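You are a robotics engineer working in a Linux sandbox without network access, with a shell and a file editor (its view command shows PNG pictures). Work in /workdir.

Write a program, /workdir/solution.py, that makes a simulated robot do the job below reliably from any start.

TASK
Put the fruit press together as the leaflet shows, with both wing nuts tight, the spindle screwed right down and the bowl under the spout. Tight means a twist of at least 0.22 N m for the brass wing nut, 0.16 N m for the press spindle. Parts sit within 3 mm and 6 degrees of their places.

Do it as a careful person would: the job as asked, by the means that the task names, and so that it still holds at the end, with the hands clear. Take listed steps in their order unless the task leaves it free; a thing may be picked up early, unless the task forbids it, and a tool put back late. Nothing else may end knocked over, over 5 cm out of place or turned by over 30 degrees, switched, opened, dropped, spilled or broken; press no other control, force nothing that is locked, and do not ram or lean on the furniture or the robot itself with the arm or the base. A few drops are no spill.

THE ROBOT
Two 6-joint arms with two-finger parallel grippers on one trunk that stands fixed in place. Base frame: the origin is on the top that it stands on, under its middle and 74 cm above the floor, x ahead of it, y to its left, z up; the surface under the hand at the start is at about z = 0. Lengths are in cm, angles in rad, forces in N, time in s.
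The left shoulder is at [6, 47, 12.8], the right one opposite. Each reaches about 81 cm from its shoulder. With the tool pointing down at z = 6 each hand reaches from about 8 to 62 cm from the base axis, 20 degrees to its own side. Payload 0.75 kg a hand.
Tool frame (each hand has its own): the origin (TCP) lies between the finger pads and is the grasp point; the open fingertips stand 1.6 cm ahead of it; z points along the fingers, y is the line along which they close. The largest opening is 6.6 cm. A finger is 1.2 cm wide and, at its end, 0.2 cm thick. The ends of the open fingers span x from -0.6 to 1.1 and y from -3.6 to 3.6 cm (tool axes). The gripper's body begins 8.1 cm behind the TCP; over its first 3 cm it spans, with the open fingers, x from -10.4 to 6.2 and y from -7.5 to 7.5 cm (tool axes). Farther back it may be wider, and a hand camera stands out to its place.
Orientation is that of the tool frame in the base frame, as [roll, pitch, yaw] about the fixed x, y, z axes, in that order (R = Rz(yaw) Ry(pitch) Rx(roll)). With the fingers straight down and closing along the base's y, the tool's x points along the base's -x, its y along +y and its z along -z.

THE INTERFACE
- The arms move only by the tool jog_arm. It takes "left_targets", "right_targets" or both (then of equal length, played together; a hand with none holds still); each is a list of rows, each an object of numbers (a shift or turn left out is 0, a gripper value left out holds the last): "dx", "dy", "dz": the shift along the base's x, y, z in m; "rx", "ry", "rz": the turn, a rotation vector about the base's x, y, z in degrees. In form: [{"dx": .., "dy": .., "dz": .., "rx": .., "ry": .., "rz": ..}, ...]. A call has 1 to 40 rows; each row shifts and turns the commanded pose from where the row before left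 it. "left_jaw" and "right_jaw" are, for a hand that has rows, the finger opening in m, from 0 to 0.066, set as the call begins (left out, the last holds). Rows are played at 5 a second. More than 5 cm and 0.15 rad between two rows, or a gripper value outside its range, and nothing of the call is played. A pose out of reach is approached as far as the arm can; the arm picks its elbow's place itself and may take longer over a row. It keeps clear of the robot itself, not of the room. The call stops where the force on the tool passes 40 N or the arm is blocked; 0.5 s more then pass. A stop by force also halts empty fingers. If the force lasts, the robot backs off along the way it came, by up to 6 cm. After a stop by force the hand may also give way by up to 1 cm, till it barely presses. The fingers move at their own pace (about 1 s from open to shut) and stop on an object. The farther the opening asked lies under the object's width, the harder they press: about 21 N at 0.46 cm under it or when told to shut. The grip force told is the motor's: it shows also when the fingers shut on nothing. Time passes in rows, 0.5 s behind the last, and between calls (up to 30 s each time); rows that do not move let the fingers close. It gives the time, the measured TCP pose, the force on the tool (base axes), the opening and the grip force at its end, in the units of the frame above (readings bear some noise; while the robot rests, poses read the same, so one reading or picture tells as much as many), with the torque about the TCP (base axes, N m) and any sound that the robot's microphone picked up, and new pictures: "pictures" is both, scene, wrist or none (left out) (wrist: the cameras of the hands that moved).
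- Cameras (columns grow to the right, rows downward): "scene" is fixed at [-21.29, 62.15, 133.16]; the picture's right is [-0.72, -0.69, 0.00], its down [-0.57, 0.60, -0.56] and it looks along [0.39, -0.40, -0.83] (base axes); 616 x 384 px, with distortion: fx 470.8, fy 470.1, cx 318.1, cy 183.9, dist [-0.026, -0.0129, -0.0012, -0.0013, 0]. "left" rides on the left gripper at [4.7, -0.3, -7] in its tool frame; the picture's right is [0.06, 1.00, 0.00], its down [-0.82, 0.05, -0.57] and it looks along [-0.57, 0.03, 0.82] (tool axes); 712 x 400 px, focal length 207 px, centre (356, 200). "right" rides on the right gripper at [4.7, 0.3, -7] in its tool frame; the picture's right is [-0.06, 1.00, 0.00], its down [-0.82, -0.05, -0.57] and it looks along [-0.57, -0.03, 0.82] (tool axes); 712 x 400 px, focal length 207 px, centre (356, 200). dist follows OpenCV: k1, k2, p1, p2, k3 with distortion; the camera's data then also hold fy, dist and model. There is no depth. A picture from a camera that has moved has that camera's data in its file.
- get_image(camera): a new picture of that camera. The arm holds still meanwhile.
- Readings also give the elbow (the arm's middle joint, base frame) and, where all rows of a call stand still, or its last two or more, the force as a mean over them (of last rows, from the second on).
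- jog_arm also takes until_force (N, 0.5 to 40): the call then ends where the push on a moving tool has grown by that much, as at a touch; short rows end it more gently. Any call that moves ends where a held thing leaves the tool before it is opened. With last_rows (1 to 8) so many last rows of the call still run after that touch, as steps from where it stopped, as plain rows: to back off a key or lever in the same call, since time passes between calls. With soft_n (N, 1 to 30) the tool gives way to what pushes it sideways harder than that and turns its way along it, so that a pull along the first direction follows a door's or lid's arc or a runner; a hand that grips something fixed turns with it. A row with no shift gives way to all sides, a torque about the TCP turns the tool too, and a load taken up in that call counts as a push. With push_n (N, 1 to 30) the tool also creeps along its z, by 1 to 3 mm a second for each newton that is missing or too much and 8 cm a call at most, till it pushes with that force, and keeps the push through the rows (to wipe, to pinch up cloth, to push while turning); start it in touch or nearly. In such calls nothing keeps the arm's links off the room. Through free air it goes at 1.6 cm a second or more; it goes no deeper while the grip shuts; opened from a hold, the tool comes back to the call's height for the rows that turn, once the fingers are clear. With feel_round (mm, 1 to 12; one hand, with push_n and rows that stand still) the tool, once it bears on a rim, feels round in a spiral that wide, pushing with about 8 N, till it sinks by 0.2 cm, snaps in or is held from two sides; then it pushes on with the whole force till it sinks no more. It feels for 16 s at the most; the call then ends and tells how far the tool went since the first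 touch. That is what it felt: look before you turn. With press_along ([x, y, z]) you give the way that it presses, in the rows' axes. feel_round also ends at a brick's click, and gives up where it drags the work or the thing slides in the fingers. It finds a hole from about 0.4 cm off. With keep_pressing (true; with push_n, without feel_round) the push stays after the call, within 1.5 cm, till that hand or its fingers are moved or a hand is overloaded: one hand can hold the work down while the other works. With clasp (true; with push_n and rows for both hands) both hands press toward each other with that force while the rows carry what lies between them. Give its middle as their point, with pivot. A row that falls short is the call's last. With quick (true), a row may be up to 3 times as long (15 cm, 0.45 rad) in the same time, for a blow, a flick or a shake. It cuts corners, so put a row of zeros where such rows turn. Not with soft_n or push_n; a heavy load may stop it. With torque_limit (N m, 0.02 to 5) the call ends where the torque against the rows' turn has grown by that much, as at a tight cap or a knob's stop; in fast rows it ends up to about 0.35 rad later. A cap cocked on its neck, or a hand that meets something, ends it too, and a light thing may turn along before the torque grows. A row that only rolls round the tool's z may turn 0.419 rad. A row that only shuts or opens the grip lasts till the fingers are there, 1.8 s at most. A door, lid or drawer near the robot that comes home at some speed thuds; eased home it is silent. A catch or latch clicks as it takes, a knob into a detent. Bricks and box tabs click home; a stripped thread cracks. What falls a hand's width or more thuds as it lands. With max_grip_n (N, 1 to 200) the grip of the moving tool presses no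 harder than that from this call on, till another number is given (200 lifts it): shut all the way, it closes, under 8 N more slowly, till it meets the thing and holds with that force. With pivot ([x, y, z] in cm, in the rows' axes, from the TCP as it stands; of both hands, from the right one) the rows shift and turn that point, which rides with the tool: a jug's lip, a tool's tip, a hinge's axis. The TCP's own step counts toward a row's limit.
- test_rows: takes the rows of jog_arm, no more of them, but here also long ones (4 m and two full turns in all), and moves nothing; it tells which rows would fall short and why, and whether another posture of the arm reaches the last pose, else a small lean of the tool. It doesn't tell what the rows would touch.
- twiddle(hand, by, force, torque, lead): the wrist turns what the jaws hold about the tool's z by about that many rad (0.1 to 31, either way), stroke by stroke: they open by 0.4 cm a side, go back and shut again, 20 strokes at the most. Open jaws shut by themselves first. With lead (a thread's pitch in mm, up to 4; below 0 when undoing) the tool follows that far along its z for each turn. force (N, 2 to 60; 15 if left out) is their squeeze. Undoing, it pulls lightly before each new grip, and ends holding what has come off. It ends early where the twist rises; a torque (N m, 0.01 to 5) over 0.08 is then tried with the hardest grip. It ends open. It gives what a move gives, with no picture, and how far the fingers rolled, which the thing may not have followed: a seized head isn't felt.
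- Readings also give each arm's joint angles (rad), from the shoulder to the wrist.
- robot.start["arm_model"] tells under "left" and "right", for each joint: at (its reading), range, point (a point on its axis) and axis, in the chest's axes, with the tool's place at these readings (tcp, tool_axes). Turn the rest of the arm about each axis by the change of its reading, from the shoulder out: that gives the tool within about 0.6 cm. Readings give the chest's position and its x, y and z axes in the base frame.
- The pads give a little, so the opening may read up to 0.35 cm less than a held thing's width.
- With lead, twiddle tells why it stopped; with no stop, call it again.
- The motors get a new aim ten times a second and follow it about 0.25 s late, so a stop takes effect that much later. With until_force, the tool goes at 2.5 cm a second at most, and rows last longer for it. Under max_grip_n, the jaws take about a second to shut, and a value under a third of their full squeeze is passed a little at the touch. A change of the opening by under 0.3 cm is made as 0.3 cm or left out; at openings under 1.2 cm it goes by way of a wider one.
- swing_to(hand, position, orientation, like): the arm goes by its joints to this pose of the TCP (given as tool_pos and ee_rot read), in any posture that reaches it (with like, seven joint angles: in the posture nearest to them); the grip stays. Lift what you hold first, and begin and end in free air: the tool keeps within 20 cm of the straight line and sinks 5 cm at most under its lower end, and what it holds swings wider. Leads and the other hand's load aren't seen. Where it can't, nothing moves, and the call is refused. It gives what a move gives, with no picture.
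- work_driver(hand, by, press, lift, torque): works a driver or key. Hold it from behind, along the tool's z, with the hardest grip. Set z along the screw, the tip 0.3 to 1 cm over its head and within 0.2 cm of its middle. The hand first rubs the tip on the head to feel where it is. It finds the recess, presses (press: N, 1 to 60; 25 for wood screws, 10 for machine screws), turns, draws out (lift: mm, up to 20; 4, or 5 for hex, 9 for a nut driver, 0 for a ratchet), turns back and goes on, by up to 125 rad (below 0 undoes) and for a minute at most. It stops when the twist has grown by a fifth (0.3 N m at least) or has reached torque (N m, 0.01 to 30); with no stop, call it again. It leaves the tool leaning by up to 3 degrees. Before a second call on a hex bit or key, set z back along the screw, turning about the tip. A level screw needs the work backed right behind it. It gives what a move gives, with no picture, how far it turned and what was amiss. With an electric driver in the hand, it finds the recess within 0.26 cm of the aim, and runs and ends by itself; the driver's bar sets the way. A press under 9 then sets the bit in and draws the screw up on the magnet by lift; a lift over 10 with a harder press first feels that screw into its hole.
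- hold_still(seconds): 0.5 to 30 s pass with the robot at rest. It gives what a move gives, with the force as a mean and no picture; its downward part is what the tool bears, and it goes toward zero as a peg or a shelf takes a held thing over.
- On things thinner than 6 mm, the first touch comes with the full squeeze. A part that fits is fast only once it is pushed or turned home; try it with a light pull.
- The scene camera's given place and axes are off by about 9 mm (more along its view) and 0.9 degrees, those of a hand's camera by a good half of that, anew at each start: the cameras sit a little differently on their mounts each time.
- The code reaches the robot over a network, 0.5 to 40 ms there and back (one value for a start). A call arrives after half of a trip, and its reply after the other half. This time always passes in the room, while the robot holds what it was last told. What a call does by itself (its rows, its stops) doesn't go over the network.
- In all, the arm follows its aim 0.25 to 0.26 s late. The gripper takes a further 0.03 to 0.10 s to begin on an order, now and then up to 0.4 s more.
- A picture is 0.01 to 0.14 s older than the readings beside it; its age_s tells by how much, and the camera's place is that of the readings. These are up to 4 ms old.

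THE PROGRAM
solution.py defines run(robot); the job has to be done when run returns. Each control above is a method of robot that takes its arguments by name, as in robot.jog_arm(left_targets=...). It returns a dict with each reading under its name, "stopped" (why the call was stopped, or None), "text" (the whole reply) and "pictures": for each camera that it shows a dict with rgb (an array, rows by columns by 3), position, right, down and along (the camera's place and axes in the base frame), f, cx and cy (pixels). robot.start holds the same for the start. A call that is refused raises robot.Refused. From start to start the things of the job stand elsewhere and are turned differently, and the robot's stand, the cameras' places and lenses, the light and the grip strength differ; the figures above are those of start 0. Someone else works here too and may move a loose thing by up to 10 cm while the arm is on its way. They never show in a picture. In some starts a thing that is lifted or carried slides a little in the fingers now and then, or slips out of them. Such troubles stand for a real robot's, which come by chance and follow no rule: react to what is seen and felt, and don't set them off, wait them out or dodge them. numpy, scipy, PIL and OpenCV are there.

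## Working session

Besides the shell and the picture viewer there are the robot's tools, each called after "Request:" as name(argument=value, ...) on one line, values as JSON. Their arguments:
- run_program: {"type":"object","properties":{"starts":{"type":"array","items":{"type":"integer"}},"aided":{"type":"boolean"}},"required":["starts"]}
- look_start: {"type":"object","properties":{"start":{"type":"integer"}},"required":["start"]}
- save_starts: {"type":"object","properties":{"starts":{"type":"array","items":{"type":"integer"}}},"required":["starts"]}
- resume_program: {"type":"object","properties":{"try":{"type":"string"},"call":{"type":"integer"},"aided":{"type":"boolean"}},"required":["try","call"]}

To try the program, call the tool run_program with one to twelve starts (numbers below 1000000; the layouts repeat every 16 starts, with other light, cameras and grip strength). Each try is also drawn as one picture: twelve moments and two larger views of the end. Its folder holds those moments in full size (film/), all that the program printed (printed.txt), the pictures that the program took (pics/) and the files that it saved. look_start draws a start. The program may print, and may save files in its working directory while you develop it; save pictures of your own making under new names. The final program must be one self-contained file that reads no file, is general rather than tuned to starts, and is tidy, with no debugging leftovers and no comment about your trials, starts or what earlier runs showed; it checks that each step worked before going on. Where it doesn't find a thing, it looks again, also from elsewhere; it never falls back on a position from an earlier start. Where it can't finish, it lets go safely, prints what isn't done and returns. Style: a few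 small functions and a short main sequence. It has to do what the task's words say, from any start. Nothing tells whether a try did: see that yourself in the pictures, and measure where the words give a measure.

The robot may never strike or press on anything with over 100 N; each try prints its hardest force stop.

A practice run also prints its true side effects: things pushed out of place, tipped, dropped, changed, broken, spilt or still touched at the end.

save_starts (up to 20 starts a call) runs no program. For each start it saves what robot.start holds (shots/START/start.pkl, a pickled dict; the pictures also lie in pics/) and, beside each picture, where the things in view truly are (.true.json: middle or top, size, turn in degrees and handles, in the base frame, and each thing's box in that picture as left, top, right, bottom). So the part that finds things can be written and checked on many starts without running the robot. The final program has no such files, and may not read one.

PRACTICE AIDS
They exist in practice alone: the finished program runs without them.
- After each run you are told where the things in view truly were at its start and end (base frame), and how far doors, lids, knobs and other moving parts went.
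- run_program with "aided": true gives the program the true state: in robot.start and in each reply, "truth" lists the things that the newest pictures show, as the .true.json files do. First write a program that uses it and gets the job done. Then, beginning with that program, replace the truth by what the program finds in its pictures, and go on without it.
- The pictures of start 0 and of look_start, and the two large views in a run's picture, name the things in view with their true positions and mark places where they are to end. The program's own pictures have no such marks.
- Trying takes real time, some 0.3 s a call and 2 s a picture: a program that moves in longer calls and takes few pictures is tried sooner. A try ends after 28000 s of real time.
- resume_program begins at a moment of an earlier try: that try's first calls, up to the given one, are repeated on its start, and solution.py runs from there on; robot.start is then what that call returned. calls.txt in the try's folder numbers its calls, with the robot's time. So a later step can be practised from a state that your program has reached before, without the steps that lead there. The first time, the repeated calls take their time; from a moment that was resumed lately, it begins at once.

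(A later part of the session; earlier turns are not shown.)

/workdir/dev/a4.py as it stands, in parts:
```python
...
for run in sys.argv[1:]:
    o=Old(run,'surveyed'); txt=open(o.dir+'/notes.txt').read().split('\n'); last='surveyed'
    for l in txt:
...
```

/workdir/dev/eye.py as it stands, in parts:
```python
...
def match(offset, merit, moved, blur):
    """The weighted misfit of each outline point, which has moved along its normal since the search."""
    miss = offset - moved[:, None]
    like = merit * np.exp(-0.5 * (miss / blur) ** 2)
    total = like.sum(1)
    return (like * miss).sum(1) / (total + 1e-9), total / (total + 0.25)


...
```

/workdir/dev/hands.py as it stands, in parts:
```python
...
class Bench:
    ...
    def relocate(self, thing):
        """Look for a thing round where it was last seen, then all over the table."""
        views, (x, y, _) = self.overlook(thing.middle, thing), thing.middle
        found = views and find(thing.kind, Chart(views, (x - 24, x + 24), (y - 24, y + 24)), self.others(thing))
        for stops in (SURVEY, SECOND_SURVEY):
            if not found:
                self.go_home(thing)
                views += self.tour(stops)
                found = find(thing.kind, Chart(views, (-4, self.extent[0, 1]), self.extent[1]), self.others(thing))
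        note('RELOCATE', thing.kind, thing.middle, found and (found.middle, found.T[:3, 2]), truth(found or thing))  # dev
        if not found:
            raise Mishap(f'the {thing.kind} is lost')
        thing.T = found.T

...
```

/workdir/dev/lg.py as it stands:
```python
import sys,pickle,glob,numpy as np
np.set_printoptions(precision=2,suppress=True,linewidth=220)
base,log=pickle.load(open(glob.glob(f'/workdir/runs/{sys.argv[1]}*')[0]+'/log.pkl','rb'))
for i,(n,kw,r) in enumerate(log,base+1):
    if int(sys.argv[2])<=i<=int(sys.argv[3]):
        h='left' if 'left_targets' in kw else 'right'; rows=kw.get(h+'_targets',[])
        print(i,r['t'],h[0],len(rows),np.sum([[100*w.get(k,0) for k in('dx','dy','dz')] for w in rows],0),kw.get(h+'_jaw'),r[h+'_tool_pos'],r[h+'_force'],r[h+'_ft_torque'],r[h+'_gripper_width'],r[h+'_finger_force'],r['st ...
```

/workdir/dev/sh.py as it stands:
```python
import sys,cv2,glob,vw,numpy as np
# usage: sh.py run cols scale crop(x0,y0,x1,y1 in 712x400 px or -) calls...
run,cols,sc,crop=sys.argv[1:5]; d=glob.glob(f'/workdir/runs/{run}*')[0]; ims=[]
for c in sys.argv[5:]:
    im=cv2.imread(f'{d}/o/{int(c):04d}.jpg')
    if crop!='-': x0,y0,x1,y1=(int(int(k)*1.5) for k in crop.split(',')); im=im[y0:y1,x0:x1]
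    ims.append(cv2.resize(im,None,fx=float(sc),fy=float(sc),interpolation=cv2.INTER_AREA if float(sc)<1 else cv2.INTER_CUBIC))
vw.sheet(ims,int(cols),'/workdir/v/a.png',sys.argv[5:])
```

```bash
cd /workdir/dev; cat > rep.py <<'E'
"""compact report of runs: rep.py 025 [starts]"""
import sys,glob,re
for d in sorted(glob.glob(f'/workdir/runs/{sys.argv[1]}_*'),key=lambda d:int(d.split('start')[1])):
    if sys.argv[2:] and d.split('start')[1] not in sys.argv[2:]: continue
    L=open(d+'/notes.txt').read().split('\n'); out=[]; ev=[]; pecks=0; strokes=0; cur=''
    for l in L:
        m=re.match(r'\[(\d+)\] (\S+) ?(.*)',l)
        if not m: continue
        i,k,r=m.groups()
        if k=='PLAN':
            w=r.split(); cur=w[0]; pecks=0; out.append('%s%s%s%s'%(cur[:2] if not out or cur[:2]!=last else '',w[2][0].upper() if w[-1]=='True' else w[2][0],w[5],'w'*(w[3]=='4.4'))); last=cur[:2]
        if k=='hover': pecks+=1
        if k=='measure' and pecks: 
            if pecks>2+(cur=='beam')*0: out[-1]+='(%d)'%(pecks-1 if cur!='beam' else pecks//2)
            pecks=0
        if k=='turned': strokes+=1
        if k=='KEPT' and r.endswith('t'): out.append('s%d'%strokes); strokes=0
        if k in('MISHAP','RELOCATE','SLID','DONE') or k=='!!' and 'torque grew' not in r and 'held thing left' not in r: ev.append('   %s %s %s %s'%(i,cur,k,re.sub(r'\s+',' ',r.replace('; the commanded pose is now the measured one',''))[:130]))
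    print(d.split('/')[-1],' '.join(out)); print('\n'.join(ev))
E
python rep.py 025
```

```text
025_start0 grl16 R8 plR8 blR8 stl0 R16w R40 l8 R0 R48 l0 R8 l0 R8(2) l0 R0 L32(2) hol8 R8 R8 R10
   97 plate SLID 0.5 [ 0.4 0.1 2.9 -0.1 0. 0. ] 0.7 [ 0.8 -0. 4.5 -0.4 0.1 -0.4] hang -2.0 t1
   121 block SLID 0.59 [ 0.7 0. 1.9 0. 0.1 -0.1] 0.74 [ 0.4 0.1 2.7 -0.2 3.6 -0.3] hang -1.4 t1
   321 stave SLID 0.54 [ 0.6 0.1 0.3 0.1 -0. 0. ] 0.64 [0.5 0. 2.6 0.2 0.4 0.1] hang -4.1 t0
   368 stave SLID 0.51 [0.5 0.1 0.1 0.1 0.1 0.1] 0.71 [ 0.9 0.2 5.7 0.3 -0.3 -0. ] hang -4.3 t1
   443 stave SLID 0.49 [-2. -0.1 0.1 -0.2 -0. -0. ] 0.63 [ 5.7 0.1 15.5 -0.2 4.6 -0.3] hang -5.4 t1
   446 stave SLID 0.6 [ 0.1 -0. -0.2 0. -0. -0. ] 0.63 [ 2. 0.1 -1.4 -0.4 -3.4 -0.3] hang -5.4 t1
   496 hoop MISHAP stopped in row 14 (right hand): the held thing left the tool [15.54 9.02 12.4 ] T [13.5 13.4 0.9] y168 t0 f0.0
   506 hoop RELOCATE hoop [11.51 15.2 10.7 ] (array([12.5 , 13.76, 0.85]), array([ 0., -0., 1.])) T [13.5 13.4 0.9] y168 t0 f0.0
   527 hoop SLID 0.6 [ 0. -0. 0. 0.1 -0. 0. ] 0.64 [-0. -0.1 0.2 1.2 -0.4 0.1] hang -2.0 t1
   532 hoop MISHAP not in place
   543 hoop MISHAP the fingers missed the hoop [33.3 -6.95 18.44] T [ 41. -10. 13.9] y158 t0 f13.0
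   592 hoop RELOCATE hoop [40.2 -9.29 14.32] None T [ 41. -10. 13.9] y158 t0 f13.0
025_start1 grL8 L8(2) plR8(2) blR16(2) stL32w L0 L48 L16(2) L8 L24 L8(3) L0(2) hoL8 beR8 nuR8 s13 R40 R40 R40 R40 R40 R40 R40 R40 R40 R40
   22 grid MISHAP the grid is not where it was [18.15 27.48 4.89] T [27.5 28.8 0.8] y-99 t0 f0.0
   26 grid RELOCATE grid [18.2 27.04 0.78] (array([27.61, 29.2 , 0.78]), array([-0., -0., 1.])) T [27.5 28.8 0.8] y-99 t0 f0.0
   42 grid SLID 0.38 [-0.1 -0. 0. 0.2 -0. -0.1] 0.64 [-0.2 -0.2 -0.3 4.5 -5.2 -0.5] hang -1.5 t8
   45 grid SLID 0.6 [ 0.1 0.1 0.6 -0.4 -0.1 0.2] 0.67 [-0. 0.1 0.3 -2.2 -2.5 0.1] hang -1.4 t3
   135 stave SLID 0.63 [ 0.1 -0.3 -1.1 -1.1 -0.3 0.1] 0.67 [-2.4 0.3 1. -0.8 2.7 -0.1] hang -4.2 t0
   200 stave SLID 0.64 [ 0. 0. -0. -0. 0. 0.] 0.69 [-0.7 0.3 2.4 -0.2 1.7 -0.1] hang -3.9 t1
   257 stave SLID 0.64 [ 0. -0.1 -0. -0. 0. -0.1] 0.67 [ 1.4 -0.1 -1. -0.1 -1.2 -0.2] hang -3.8 t2
   348 stave SLID 0.43 [-3.8 -0.1 1.4 0.6 0.3 -0.4] 0.66 [-5.6 -0.1 -2.7 -0.4 -0.6 0.1] hang -3.6 t1
   587 nut MISHAP the fingers missed the nut [ 24.15 -38.9 4.46] T [ 24.4 -41.3 1.1] y129 t0 f0.0
   591 nut RELOCATE nut [ 25.26 -40.99 1.04] (array([ 25.28, -40.97, 1.04]), array([-0., -0., 1.])) T [ 24.4 -41.3 1.1] y129 t0 f0.0
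   607 nut MISHAP the fingers missed the nut [ 24.17 -39.06 4.29] T [ 24.3 -41.4 1.1] y130 t0 f0.0
   611 nut RELOCATE nut [ 25.3 -40.99 1.04] (array([ 25.2 , -41.05, 1.04]), array([-0., 0., 1.])) T [ 24.3 -41.4 1.1] y130 t0 f0.0
   625 nut MISHAP the fingers missed the nut [ 24.13 -39.1 4.33] T [ 24.2 -41.5 1.1] y135 t0 f0.0
   629 nut RELOCATE nut [ 25.25 -41.11 1.04] (array([ 25.09, -41.16, 1.04]), array([-0., 0., 1.])) T [ 24.2 -41.5 1.1] y135 t0 f0.0
   645 nut MISHAP the fingers missed the nut [ 23.85 -39.32 4.19] T [ 24. -41.8 1.1] y135 t0 f0.0
   649 nut RELOCATE nut [ 25.13 -41.2 1.04] (array([ 24.9 , -41.49, 1.04]), array([-0., 0., 1.])) T [ 24. -41.8 1.1] y135 t0 f0.0
   665 nut MISHAP the fingers missed the nut [ 23.75 -39.52 4.29] T [ 23.8 -41.8 1.1] y124 t0 f0.0
   669 nut RELOCATE nut [ 24.96 -41.51 1.04] (array([ 24.65, -41.52, 1.04]), array([-0., 0., 1.])) T [ 23.8 -41.8 1.1] y124 t0 f0.0
   685 nut MISHAP the fingers missed the nut [ 23.82 -39.09 4.36] T [ 24.8 -39.2 0.8] y162 t126 f-0.5
   689 nut RELOCATE nut [ 24.65 -41.52 1.04] (array([ 25.62, -39.15, 1.04]), array([0., 0., 1.])) T [ 24.8 -39.2 0.8] y162 t126 f-0.5
   691 nut MISHAP the nut is not where it was [ 28.88 -40.14 9.69] T [ 24.8 -39.2 0.8] y162 t126 f-0.5
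   695 nut RELOCATE nut [ 25.62 -39.15 1.04] (array([ 25.61, -39.15, 1.04]), array([0., 0., 1.])) T [ 24.8 -39.2 0.8] y162 t126 f-0.5
   697 nut MISHAP the nut is not where it was [ 28.95 -40.37 9.36] T [ 24.8 -39.2 0.8] y162 t126 f-0.5
   701 nut RELOCATE nut [ 25.61 -39.15 1.04] (array([ 25.61, -39.15, 1.04]), array([0., 0., 1.])) T [ 24.8 -39.2 0.8] y162 t126 f-0.5
   703 nut MISHAP the nut is not where it was [ 28.95 -40.48 9.47] T [ 24.8 -39.2 0.8] y162 t126 f-0.5
   707 nut RELOCATE nut [ 25.61 -39.15 1.04] (array([ 25.65, -39.19, 1.04]), array([0., 0., 1.])) T [ 24.8 -39.2 0.8] y162 t126 f-0.5
   709 nut MISHAP the nut is not where it was [ 29.1 -40.68 9.57] T [ 24.8 -39.2 0.8] y162 t126 f-0.5
   713 nut RELOCATE nut [ 25.65 -39.19 1.04] (array([ 25.66, -39.16, 1.04]), array([0., 0., 1.])) T [ 24.8 -39.2 0.8] y162 t126 f-0.5
025_start2 grL8(2) plL24 blR24 stL16w L24 L16 L0 L8(2) L8 L8(2) L0(2) hoL8 ber8 L24 nuR8 s14 r0 L24 s13 spR6 s12 boR24(2)
   210 stave SLID 0.41 [0.4 0.1 1.1 0.1 0. 0. ] 0.64 [-3.5 -0.1 -0.7 0.3 0. 0.1] hang -3.5 t0
   372 hoop SLID 0.55 [ 0. 0. 0.1 -0.2 0. 0. ] 0.59 [-0. 0.2 0.5 -1. 0.2 -0.1] hang -2.1 t1
025_start3 grL16 L8 plR40(5) blL32 stL16w L32 L0 L8 L0 L8 L24 L8 hoL8 ber8 L8 nuR24 s14 r0 L8 s18 spR27 L28 s11 boR24(2)
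   30 grid MISHAP stopped in row 23 (left hand): the held thing left the tool [32.3 30.62 17.46] T [29.6 32.5 0.8] y14 t0 f0.0
   36 grid RELOCATE grid [32. 30.61 16. ] (array([29.09, 33.01, 0.78]), array([0., 0., 1.])) T [29.6 32.5 0.8] y14 t0 f0.0
   161 stave SLID 0.41 [ 0.2 0.2 0.4 -0.2 0. 0.1] 0.66 [ 1. 0.2 5.2 -0.7 -1.4 0.5] hang -4.5 t3
   292 stave SLID 0.58 [-0.2 -0. -0.1 -0.7 0.5 -0.1] 0.62 [-1.8 0.1 1. -0.7 2.2 -0.2] hang -3.7 t0
   321 stave SLID 0.67 [ 0.1 -0.1 -0.2 0.1 0. 0.1] 0.71 [ 1.7 -0.4 -1.1 -0. -2. 0.4] hang -3.8 t2
   861 spindle SLID 0.51 [-0.1 0.1 -0. 0. 0. -0. ] 0.54 [-3.1 0.1 2.7 0.2 -2.5 -0. ] 
   879 spindle SLID 0.5 [-0.1 0. -0. 0. 0. -0. ] 0.54 [-1.6 -0. 1.4 0.2 -1.3 0.1] 
   969 spindle MISHAP the spindle does not go in [40.05 10.3 22.94] 
   972 spindle SLID 0.54 [-0.2 -0. 0.1 -0. 0. 0. ] 0.59 [ 1.5 -0. -1.8 0. 2.5 0.2] 
025_start4 grL16 L16(2) plR16 blR24 stL32w R16(3) L16 l8 R24(2) L24 L16 L8(2) L32(2) L8 hoL8 beR32 nuR8(2) s13 R48 s13 spR29(4) R21(2) s15 boR24
   22 grid MISHAP the grid is not where it was [29.37 25.53 5.01] T [35.4 22.6 0.8] y-133 t0 f0.0
   26 grid RELOCATE grid [30.06 26.01 0.78] (array([35.32, 22.81, 0.78]), array([-0., 0., 1.])) T [35.4 22.6 0.8] y-133 t0 f0.0
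   76 plate SLID 0.53 [ 0.2 0. -0.2 0. -0. -0. ] 0.6 [ 0.8 0.1 -0.3 0.2 -1.7 0.2] hang -1.8 t1
   141 stave MISHAP not in place
   255 stave SLID 0.57 [ 0.1 0.1 -0.5 0.1 0. 0. ] 0.63 [ 0.9 0.2 -2.3 0.4 -0.4 0.1] hang -3.9 t0
   361 stave SLID 0.65 [ 0. -0. 0.1 -0. 0. 0. ] 0.68 [ 1.9 -0.2 -1.1 -0.2 -1.8 0.2] hang -3.8 t3
   399 stave SLID 0.58 [ 0.1 0. -0.2 -0.2 0.1 0.3] 0.64 [-0. -0.5 -0.1 -0.3 0.7 1.3] hang -4.1 t1
   827 spindle SLID 0.48 [ 0.2 -0.1 -0. 0.1 0. -0.1] 0.51 [ 0.6 -0.6 -0.7 1.2 1.4 -0.5] hang -0.3 t0
   844 spindle SLID 0.44 [ 1.3 -0.1 0.7 0.1 0. -0.1] 0.48 [ 1.8 -0.1 0.1 1. 1.5 -0.3] hang -0.5 t1
   855 spindle SLID 0.42 [ 0.1 -0.2 -0.1 0. -0. -0.1] 0.48 [ 4.6 0.1 -4. -0. 2.7 0.3] hang -0.5 t3
   867 spindle !! '' None ['heard: thud, thud']
   868 spindle MISHAP the spindle is not where it was put [38.04 0.53 23.32] T [ 38.6 -46.7 1.1] y176 t90 f0.0
   897 spindle RELOCATE spindle [41.21 0.2 22.58] (array([ 39.28, -46.41, 1.16]), array([ 0.06, 1. , -0.03])) T [ 38.6 -46.7 1.1] y176 t90 f0.0
   913 spindle SLID 0.34 [-0.3 -0.3 0.1 -0.3 0.2 0.9] 0.54 [ 3.2 -0.1 -0.7 0.6 -4.7 0.3] hang -1.1 t89
   919 spindle SLID 0.6 [-0.2 -0. 0.4 -0.2 0.1 -0.1] 0.66 [-1. -0.1 2.3 -1.6 -0.5 -0.4] hang -2.6 t2
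   926 spindle SLID 0.52 [-0.9 0. 0.1 -0.1 0.1 0.1] 0.67 [-0.7 0. -0.2 0.2 3.3 0.2] hang -2.7 t0
   1035 spindle !! '' stopped in row 2 (left hand): the force on the tool passed its limit at 44 N (the readings are from after the stop) []
025_start5 grL16 plR16 R16 blR24(2) stL40w L16 L24(2) l8 R24(5) L16 L32(2) L8(2) L8 hoL8 beR32(8) nuR8 s13 R48 R48 R48 R48 R48 R48 R48 R48 R48 R48
   48 plate MISHAP the plate is not where it was [ 35.78 -29.21 6.27] T [ 42.9 -24.6 1.9] y-137 t0 f0.0
   52 plate RELOCATE plate [ 36.15 -28.4 1.9 ] (array([ 43.08, -24.47, 1.9 ]), array([-0., -0., 1.])) T [ 42.9 -24.6 1.9] y-137 t0 f0.0
   123 stave SLID 0.66 [ 0.5 -0.1 -0.7 0.3 -0.4 -1. ] 0.69 [-1.4 0. 0.4 0.2 2.1 -1.2] hang -3.8 t1
   258 stave SLID 0.61 [ 0. 0. -0.2 -0.1 0.1 0.1] 0.65 [ 0.2 -0.1 -0.5 -0.2 0.5 0.3] hang -3.8 t1
   418 hoop SLID 0.53 [-0. -0. -0. 0. 0. 0.] 0.57 [-0.2 0. -0.1 0.5 0.7 -0.4] hang -2.1 t1
   508 beam SLID 0.45 [ 0.1 0. 0.2 0. -0.2 0. ] 0.49 [ 0. 0. 0. 0.1 -0.9 -0. ] hang -1.2 t1
   703 nut MISHAP the fingers missed the nut [ 22.32 -34.32 4. ] T [ 20.8 -32.1 1.1] y-70 t0 f0.0
   707 nut RELOCATE nut [ 20.88 -32.06 1.04] (array([ 20.94, -32.1 , 1.04]), array([0., 0., 1.])) T [ 20.8 -32.1 1.1] y-70 t0 f0.0
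   723 nut MISHAP the fingers missed the nut [ 21.46 -35.54 4.66] T [ 20.8 -32.1 1.1] y-70 t0 f0.0
   727 nut RELOCATE nut [ 20.82 -32. 1.04] (array([ 20.94, -32.05, 1.04]), array([0., 0., 1.])) T [ 20.8 -32.1 1.1] y-70 t0 f0.0
   743 nut MISHAP the fingers missed the nut [ 21.53 -35.54 4.5 ] T [ 20.8 -32.1 1.1] y-70 t0 f0.0
   747 nut RELOCATE nut [ 20.81 -31.98 1.04] (array([ 20.91, -32.07, 1.04]), array([ 0., -0., 1.])) T [ 20.8 -32.1 1.1] y-70 t0 f0.0
   763 nut MISHAP the fingers missed the nut [ 21.57 -35.66 4.58] T [ 20.8 -32.1 1.1] y-70 t0 f0.0
   767 nut RELOCATE nut [ 20.84 -31.98 1.04] (array([ 20.93, -32.09, 1.04]), array([0., 0., 1.])) T [ 20.8 -32.1 1.1] y-70 t0 f0.0
   783 nut MISHAP the fingers missed the nut [ 21.48 -35.59 4.57] T [ 20.8 -32.1 1.1] y-70 t0 f0.0
   787 nut RELOCATE nut [ 20.83 -32.02 1.04] (array([ 20.94, -32.08, 1.04]), array([ 0., -0., 1.])) T [ 20.8 -32.1 1.1] y-70 t0 f0.0
   803 nut MISHAP the fingers missed the nut [ 21.42 -35.61 4.64] T [ 20.8 -32.1 1.1] y-70 t0 f0.0
   807 nut RELOCATE nut [ 20.86 -32.05 1.04] (array([ 20.96, -32.08, 1.04]), array([ 0., -0., 1.])) T [ 20.8 -32.1 1.1] y-70 t0 f0.0
   823 nut MISHAP the fingers missed the nut [ 21.54 -35.55 4.49] T [ 20.8 -32.1 1.1] y-70 t0 f0.0
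   827 nut RELOCATE nut [ 20.83 -32.01 1.04] (array([ 20.9 , -32.09, 1.04]), array([ 0., -0., 1.])) T [ 20.8 -32.1 1.1] y-70 t0 f0.0
   843 nut MISHAP the fingers missed the nut [ 21.59 -35.32 4.26] T [ 20.8 -32.1 1.1] y-70 t0 f0.0
   847 nut RELOCATE nut [ 20.85 -32.08 1.04] (array([ 20.9 , -32.07, 1.04]), array([ 0., -0., 1.])) T [ 20.8 -32.1 1.1] y-70 t0 f0.0
   863 nut MISHAP the fingers missed the nut [ 21.47 -35.55 4.54] T [ 20.8 -32.1 1.1] y-70 t0 f0.0
   867 nut RELOCATE nut [ 20.84 -32.04 1.04] (array([ 20.94, -32.07, 1.04]), array([0., 0., 1.])) T [ 20.8 -32.1 1.1] y-70 t0 f0.0
   883 nut MISHAP the fingers missed the nut [ 21.62 -35.59 4.58] T [ 20.8 -32.1 1.1] y-70 t0 f0.0
   887 nut RELOCATE nut [ 20.83 -32.01 1.04] (array([ 20.91, -32.05, 1.04]), array([ 0., -0., 1.])) T [ 20.8 -32.1 1.1] y-70 t0 f0.0
```

```bash
cd /workdir/dev; n() { awk -v a=$2 -v b=$3 -F'[][]' '$2>=a && $2<=b' ../runs/$1/notes.txt | cut -c1-175; }; n 025_start5 687 723; n 025_start1 571 587;  python lg.py 025_start5 692 703; python sh.py 025_start5 2 0.6 - 691 711
```

```text
[690] press 0.6 [-0.   0.2  1.3 -0.1  0.4  0.3]
[690] measure nut 0.61 [ -0.07 -11.87  17.83] -0.81 0.21 T [  0.  -11.8  19. ] y-1 t0 f17.9
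[690] KEPT nut0t
[690] PLAN nut 7.74 right 1.84 tilt 48 [ 0.   11.81 18.65] True
[690] travel right [1.9, 2.7] 16
[692] spot nut 0.69 [ 0.1  2.3  0.3 -0.   0.   0.5]
[694] spot nut 0.66 [-0.1 -1.4  1.1  0.1  0.1 -0.5]
[699] at grasp [  4.3 -12.6  12.   -0.    0.7  -0.1] [ 0.6 -0.8  1.4]
[701] width 0.4
[703] MISHAP the fingers missed the nut [ 22.32 -34.32   4.  ] T [ 20.8 -32.1   1.1] y-70 t0 f0.0
[703] travel right [2.2] 12
[705] travel right [3.1] 9
[707] RELOCATE nut [ 20.88 -32.06   1.04] (array([ 20.94, -32.1 ,   1.04]), array([0., 0., 1.])) T [ 20.8 -32.1   1.1] y-70 t0 f0.0
[707] PLAN nut 7.74 right 1.84 tilt 48 [ 0.   11.81 18.65] True
[707] travel right [3.1] 18
[709] spot nut 0.72 [-0.9  1.   0.5  0.   0.1 -0.2]
[711] spot nut 0.69 [-0.3 -0.   0.9  0.1  0.1 -0.3]
[719] at grasp [  5.3 -29.3  25.6  -2.1   0.4  -0.2] [-0.2  0.4 -0.1]
[721] width 0.0
[723] MISHAP the fingers missed the nut [ 21.46 -35.54   4.66] T [ 20.8 -32.1   1.1] y-70 t0 f0.0
[723] travel right [2.8] 12
[574] press 0.53 [-0.5 -0.6  1.3  0.2 -0.3 -0.2]
[574] measure nut 0.53 [  0.04 -11.74  17.89] 108.16 0.2 T [  0.  -11.8  19. ] y108 t0 f17.9
[574] KEPT nut0t
[574] PLAN nut 6.96 right 1.84 tilt 40 [ 0.   11.81 18.65] True
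[574] travel right [2.0, 2.1] 27
[576] spot nut 0.7 [ 0.4 -1.3  0.2 -0.   0.  -0.2]
[578] spot nut 0.65 [-0.6  1.   1.2  0.1  0.2  0.3]
[583] at grasp [-8.9 11.4 16.5  0.3 -0.2 -0.2] [-0.1  0.2  0.9]
[585] width 0.38
[587] MISHAP the fingers missed the nut [ 24.15 -38.9    4.46] T [ 24.4 -41.3   1.1] y129 t0 f0.0
[587] travel right [2.6] 17
692 1328.7 r 1 [0 0 0] None [24.29, -39.16, 7.22] [1.7, -0.2, -0.1] [0.0, 0.06, 0.04] 6.57 0.0 None
693 1331.5 r 11 [-2.58  4.66 -3.65] 0.034 [21.94, -34.7, 3.72] [1.6, -0.9, 1.2] [-0.01, 0.06, 0.0] 3.37 0.1 None
694 1332.2 r 1 [0 0 0] None [21.93, -34.7, 3.72] [0.4, -1.9, 1.0] [-0.02, 0.09, 0.03] 3.37 0.0 None
695 1333.4 r 3 [-0.01  0.15  0.02] None [21.89, -34.5, 3.74] [0.9, 0.5, 1.0] [0.03, -0.05, 0.07] 3.37 0.1 None
696 1334.5 r 7 [-0.61  1.47 -1.44] None [21.71, -34.0, 3.26] [1.6, -0.8, 2.0] [-0.01, 0.07, 0.0] 3.37 0.0 None
697 1335.3 r 3 [-0.66  0.98 -1.2 ] None [21.69, -34.0, 3.25] [0.0, -1.2, 0.4] [0.0, 0.03, 0.01] 3.37 0.0 None
698 1336.0 r 3 [-0.71  0.89 -1.2 ] None [21.68, -34.0, 3.25] [0.3, -0.6, 1.4] [-0.01, 0.06, 0.02] 3.37 0.1 None
699 1336.8 r 3 [-0.76  0.79 -1.19] None [21.68, -33.99, 3.24] [0.6, -0.8, 1.4] [0.02, 0.07, 0.04] 3.37 0.1 None
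700 1337.9 r 1 [0 0 0] 0.0 [21.68, -33.95, 3.24] [0.5, 0.2, 2.1] [0.03, 0.01, 0.05] 0.4 33.2 None
701 1338.8 r 2 [0 0 0] None [21.67, -33.95, 3.24] [1.7, -0.8, 2.3] [0.04, 0.02, 0.0] 0.4 32.5 None
702 1340.6 r 4 [0 0 0] 0.034 [21.57, -33.99, 3.2] [-2.1, -0.5, 0.2] [-0.02, -0.04, -0.04] 3.37 0.0 None
703 1341.7 r 3 [ 1.36 -0.63  0.96] None [22.43, -34.37, 3.92] [-0.7, 0.2, -2.5] [-0.01, -0.1, -0.05] 3.37 0.1 None[ WARN:0@0.009] global loadsave.cpp:275 findDecoder imread_('/workdir/runs/025_start5/o/0691.jpg'): can't open/read file: check file path/integrity
Traceback (most recent call last):
  File "/workdir/dev/sh.py", line 7, in <module>
    ims.append(cv2.resize(im,None,fx=float(sc),fy=float(sc),interpolation=cv2.INTER_AREA if float(sc)<1 else cv2.INTER_CUBIC))
               ~~~~~~~~~~^^^^^^^^^^^^^^^^^^^^^^^^^^^^^^^^^^^^^^^^^^^^^^^^^^^^^^^^^^^^^^^^^^^^^^^^^^^^^^^^^^^^^^^^^^^^^^^^^^^^
cv2.error: OpenCV(4.12.0) /io/opencv/modules/imgproc/src/resize.cpp:4208: error: (-215:Assertion failed) !ssize.empty() in function 'resize'
```

```bash
cd /workdir; ls; ls dev; wc -l dev/*.py; ls runs | tail -20
```

```text
dev
pics
runs
shots
solution.py
solution_explore1.py
start0
v
vz.py
__pycache__
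a1.py
a2.py
a3.py
a4.py
all0.pkl
all1.pkl
all10.pkl
all11.pkl
all12.pkl
all13.pkl
all14.pkl
all15.pkl
all2.pkl
all3.pkl
all4.pkl
all5.pkl
all6.pkl
all7.pkl
all8.pkl
all9.pkl
arm.py
ba.py
c1.py
c2.py
c3.py
cal0.pkl
cal1.pkl
cal10.pkl
cal11.pkl
cal12.pkl
cal13.pkl
cal14.pkl
cal15.pkl
cal2.pkl
cal3.pkl
cal4.pkl
cal5.pkl
cal6.pkl
cal7.pkl
cal8.pkl
cal9.pkl
data.py
dbg.py
dims.py
exp.py
exp_full.py
eye.py
f0.py
f1.py
f2.pkl
f2.py
f3.py
h1.py
hands.py
j1.py
j2.py
job.py
k1.py
k2.py
lab.py
lg.py
m1.pkl
m1.py
m2.pkl
m2.py
m3.pkl
m3.py
models0.py
o1
o2
old.py
parts.py
plan.py
rec.py
rep.py
s1.py
sh.py
sight.py
t1.py
t10.py
t11.py
t2.py
t3.py
t4.py
t5.py
t6.py
t7.py
t8.py
t9.py
tints.pkl
vw.py
w0.pkl
w1.pkl
w10.pkl
w11.pkl
w12.pkl
w13.pkl
w14.pkl
w15.pkl
w2.pkl
w3.pkl
w4.pkl
w5.pkl
w6.pkl
w7.pkl
w8.pkl
w9.pkl
    10 dev/a1.py
    22 dev/a2.py
     7 dev/a3.py
    11 dev/a4.py
   222 dev/arm.py
    78 dev/ba.py
    19 dev/c1.py
    39 dev/c2.py
    19 dev/c3.py
     9 dev/data.py
    39 dev/dbg.py
    50 dev/dims.py
    22 dev/exp.py
    16 dev/exp_full.py
   306 dev/eye.py
    11 dev/f0.py
    27 dev/f1.py
    20 dev/f2.py
    13 dev/f3.py
    18 dev/h1.py
   278 dev/hands.py
    22 dev/j1.py
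    14 dev/j2.py
   185 dev/job.py
    31 dev/k1.py
    17 dev/k2.py
    40 dev/lab.py
     7 dev/lg.py
     9 dev/m1.py
    26 dev/m2.py
    23 dev/m3.py
    60 dev/models0.py
    24 dev/old.py
   103 dev/parts.py
   180 dev/plan.py
    12 dev/rec.py
    19 dev/rep.py
    18 dev/s1.py
     8 dev/sh.py
   202 dev/sight.py
    20 dev/t1.py
    10 dev/t10.py
    16 dev/t11.py
    18 dev/t2.py
     7 dev/t3.py
    18 dev/t4.py
    15 dev/t5.py
    11 dev/t6.py
    29 dev/t7.py
    20 dev/t8.py
     9 dev/t9.py
    26 dev/vw.py
  2435 total
018_start13
018_start20
018_start38
019_start13
020_start13
021_start13
022_start13
023_start13
024_start0
024_start1
024_start2
024_start3
024_start4
024_start5
025_start0
025_start1
025_start2
025_start3
025_start4
025_start5
```

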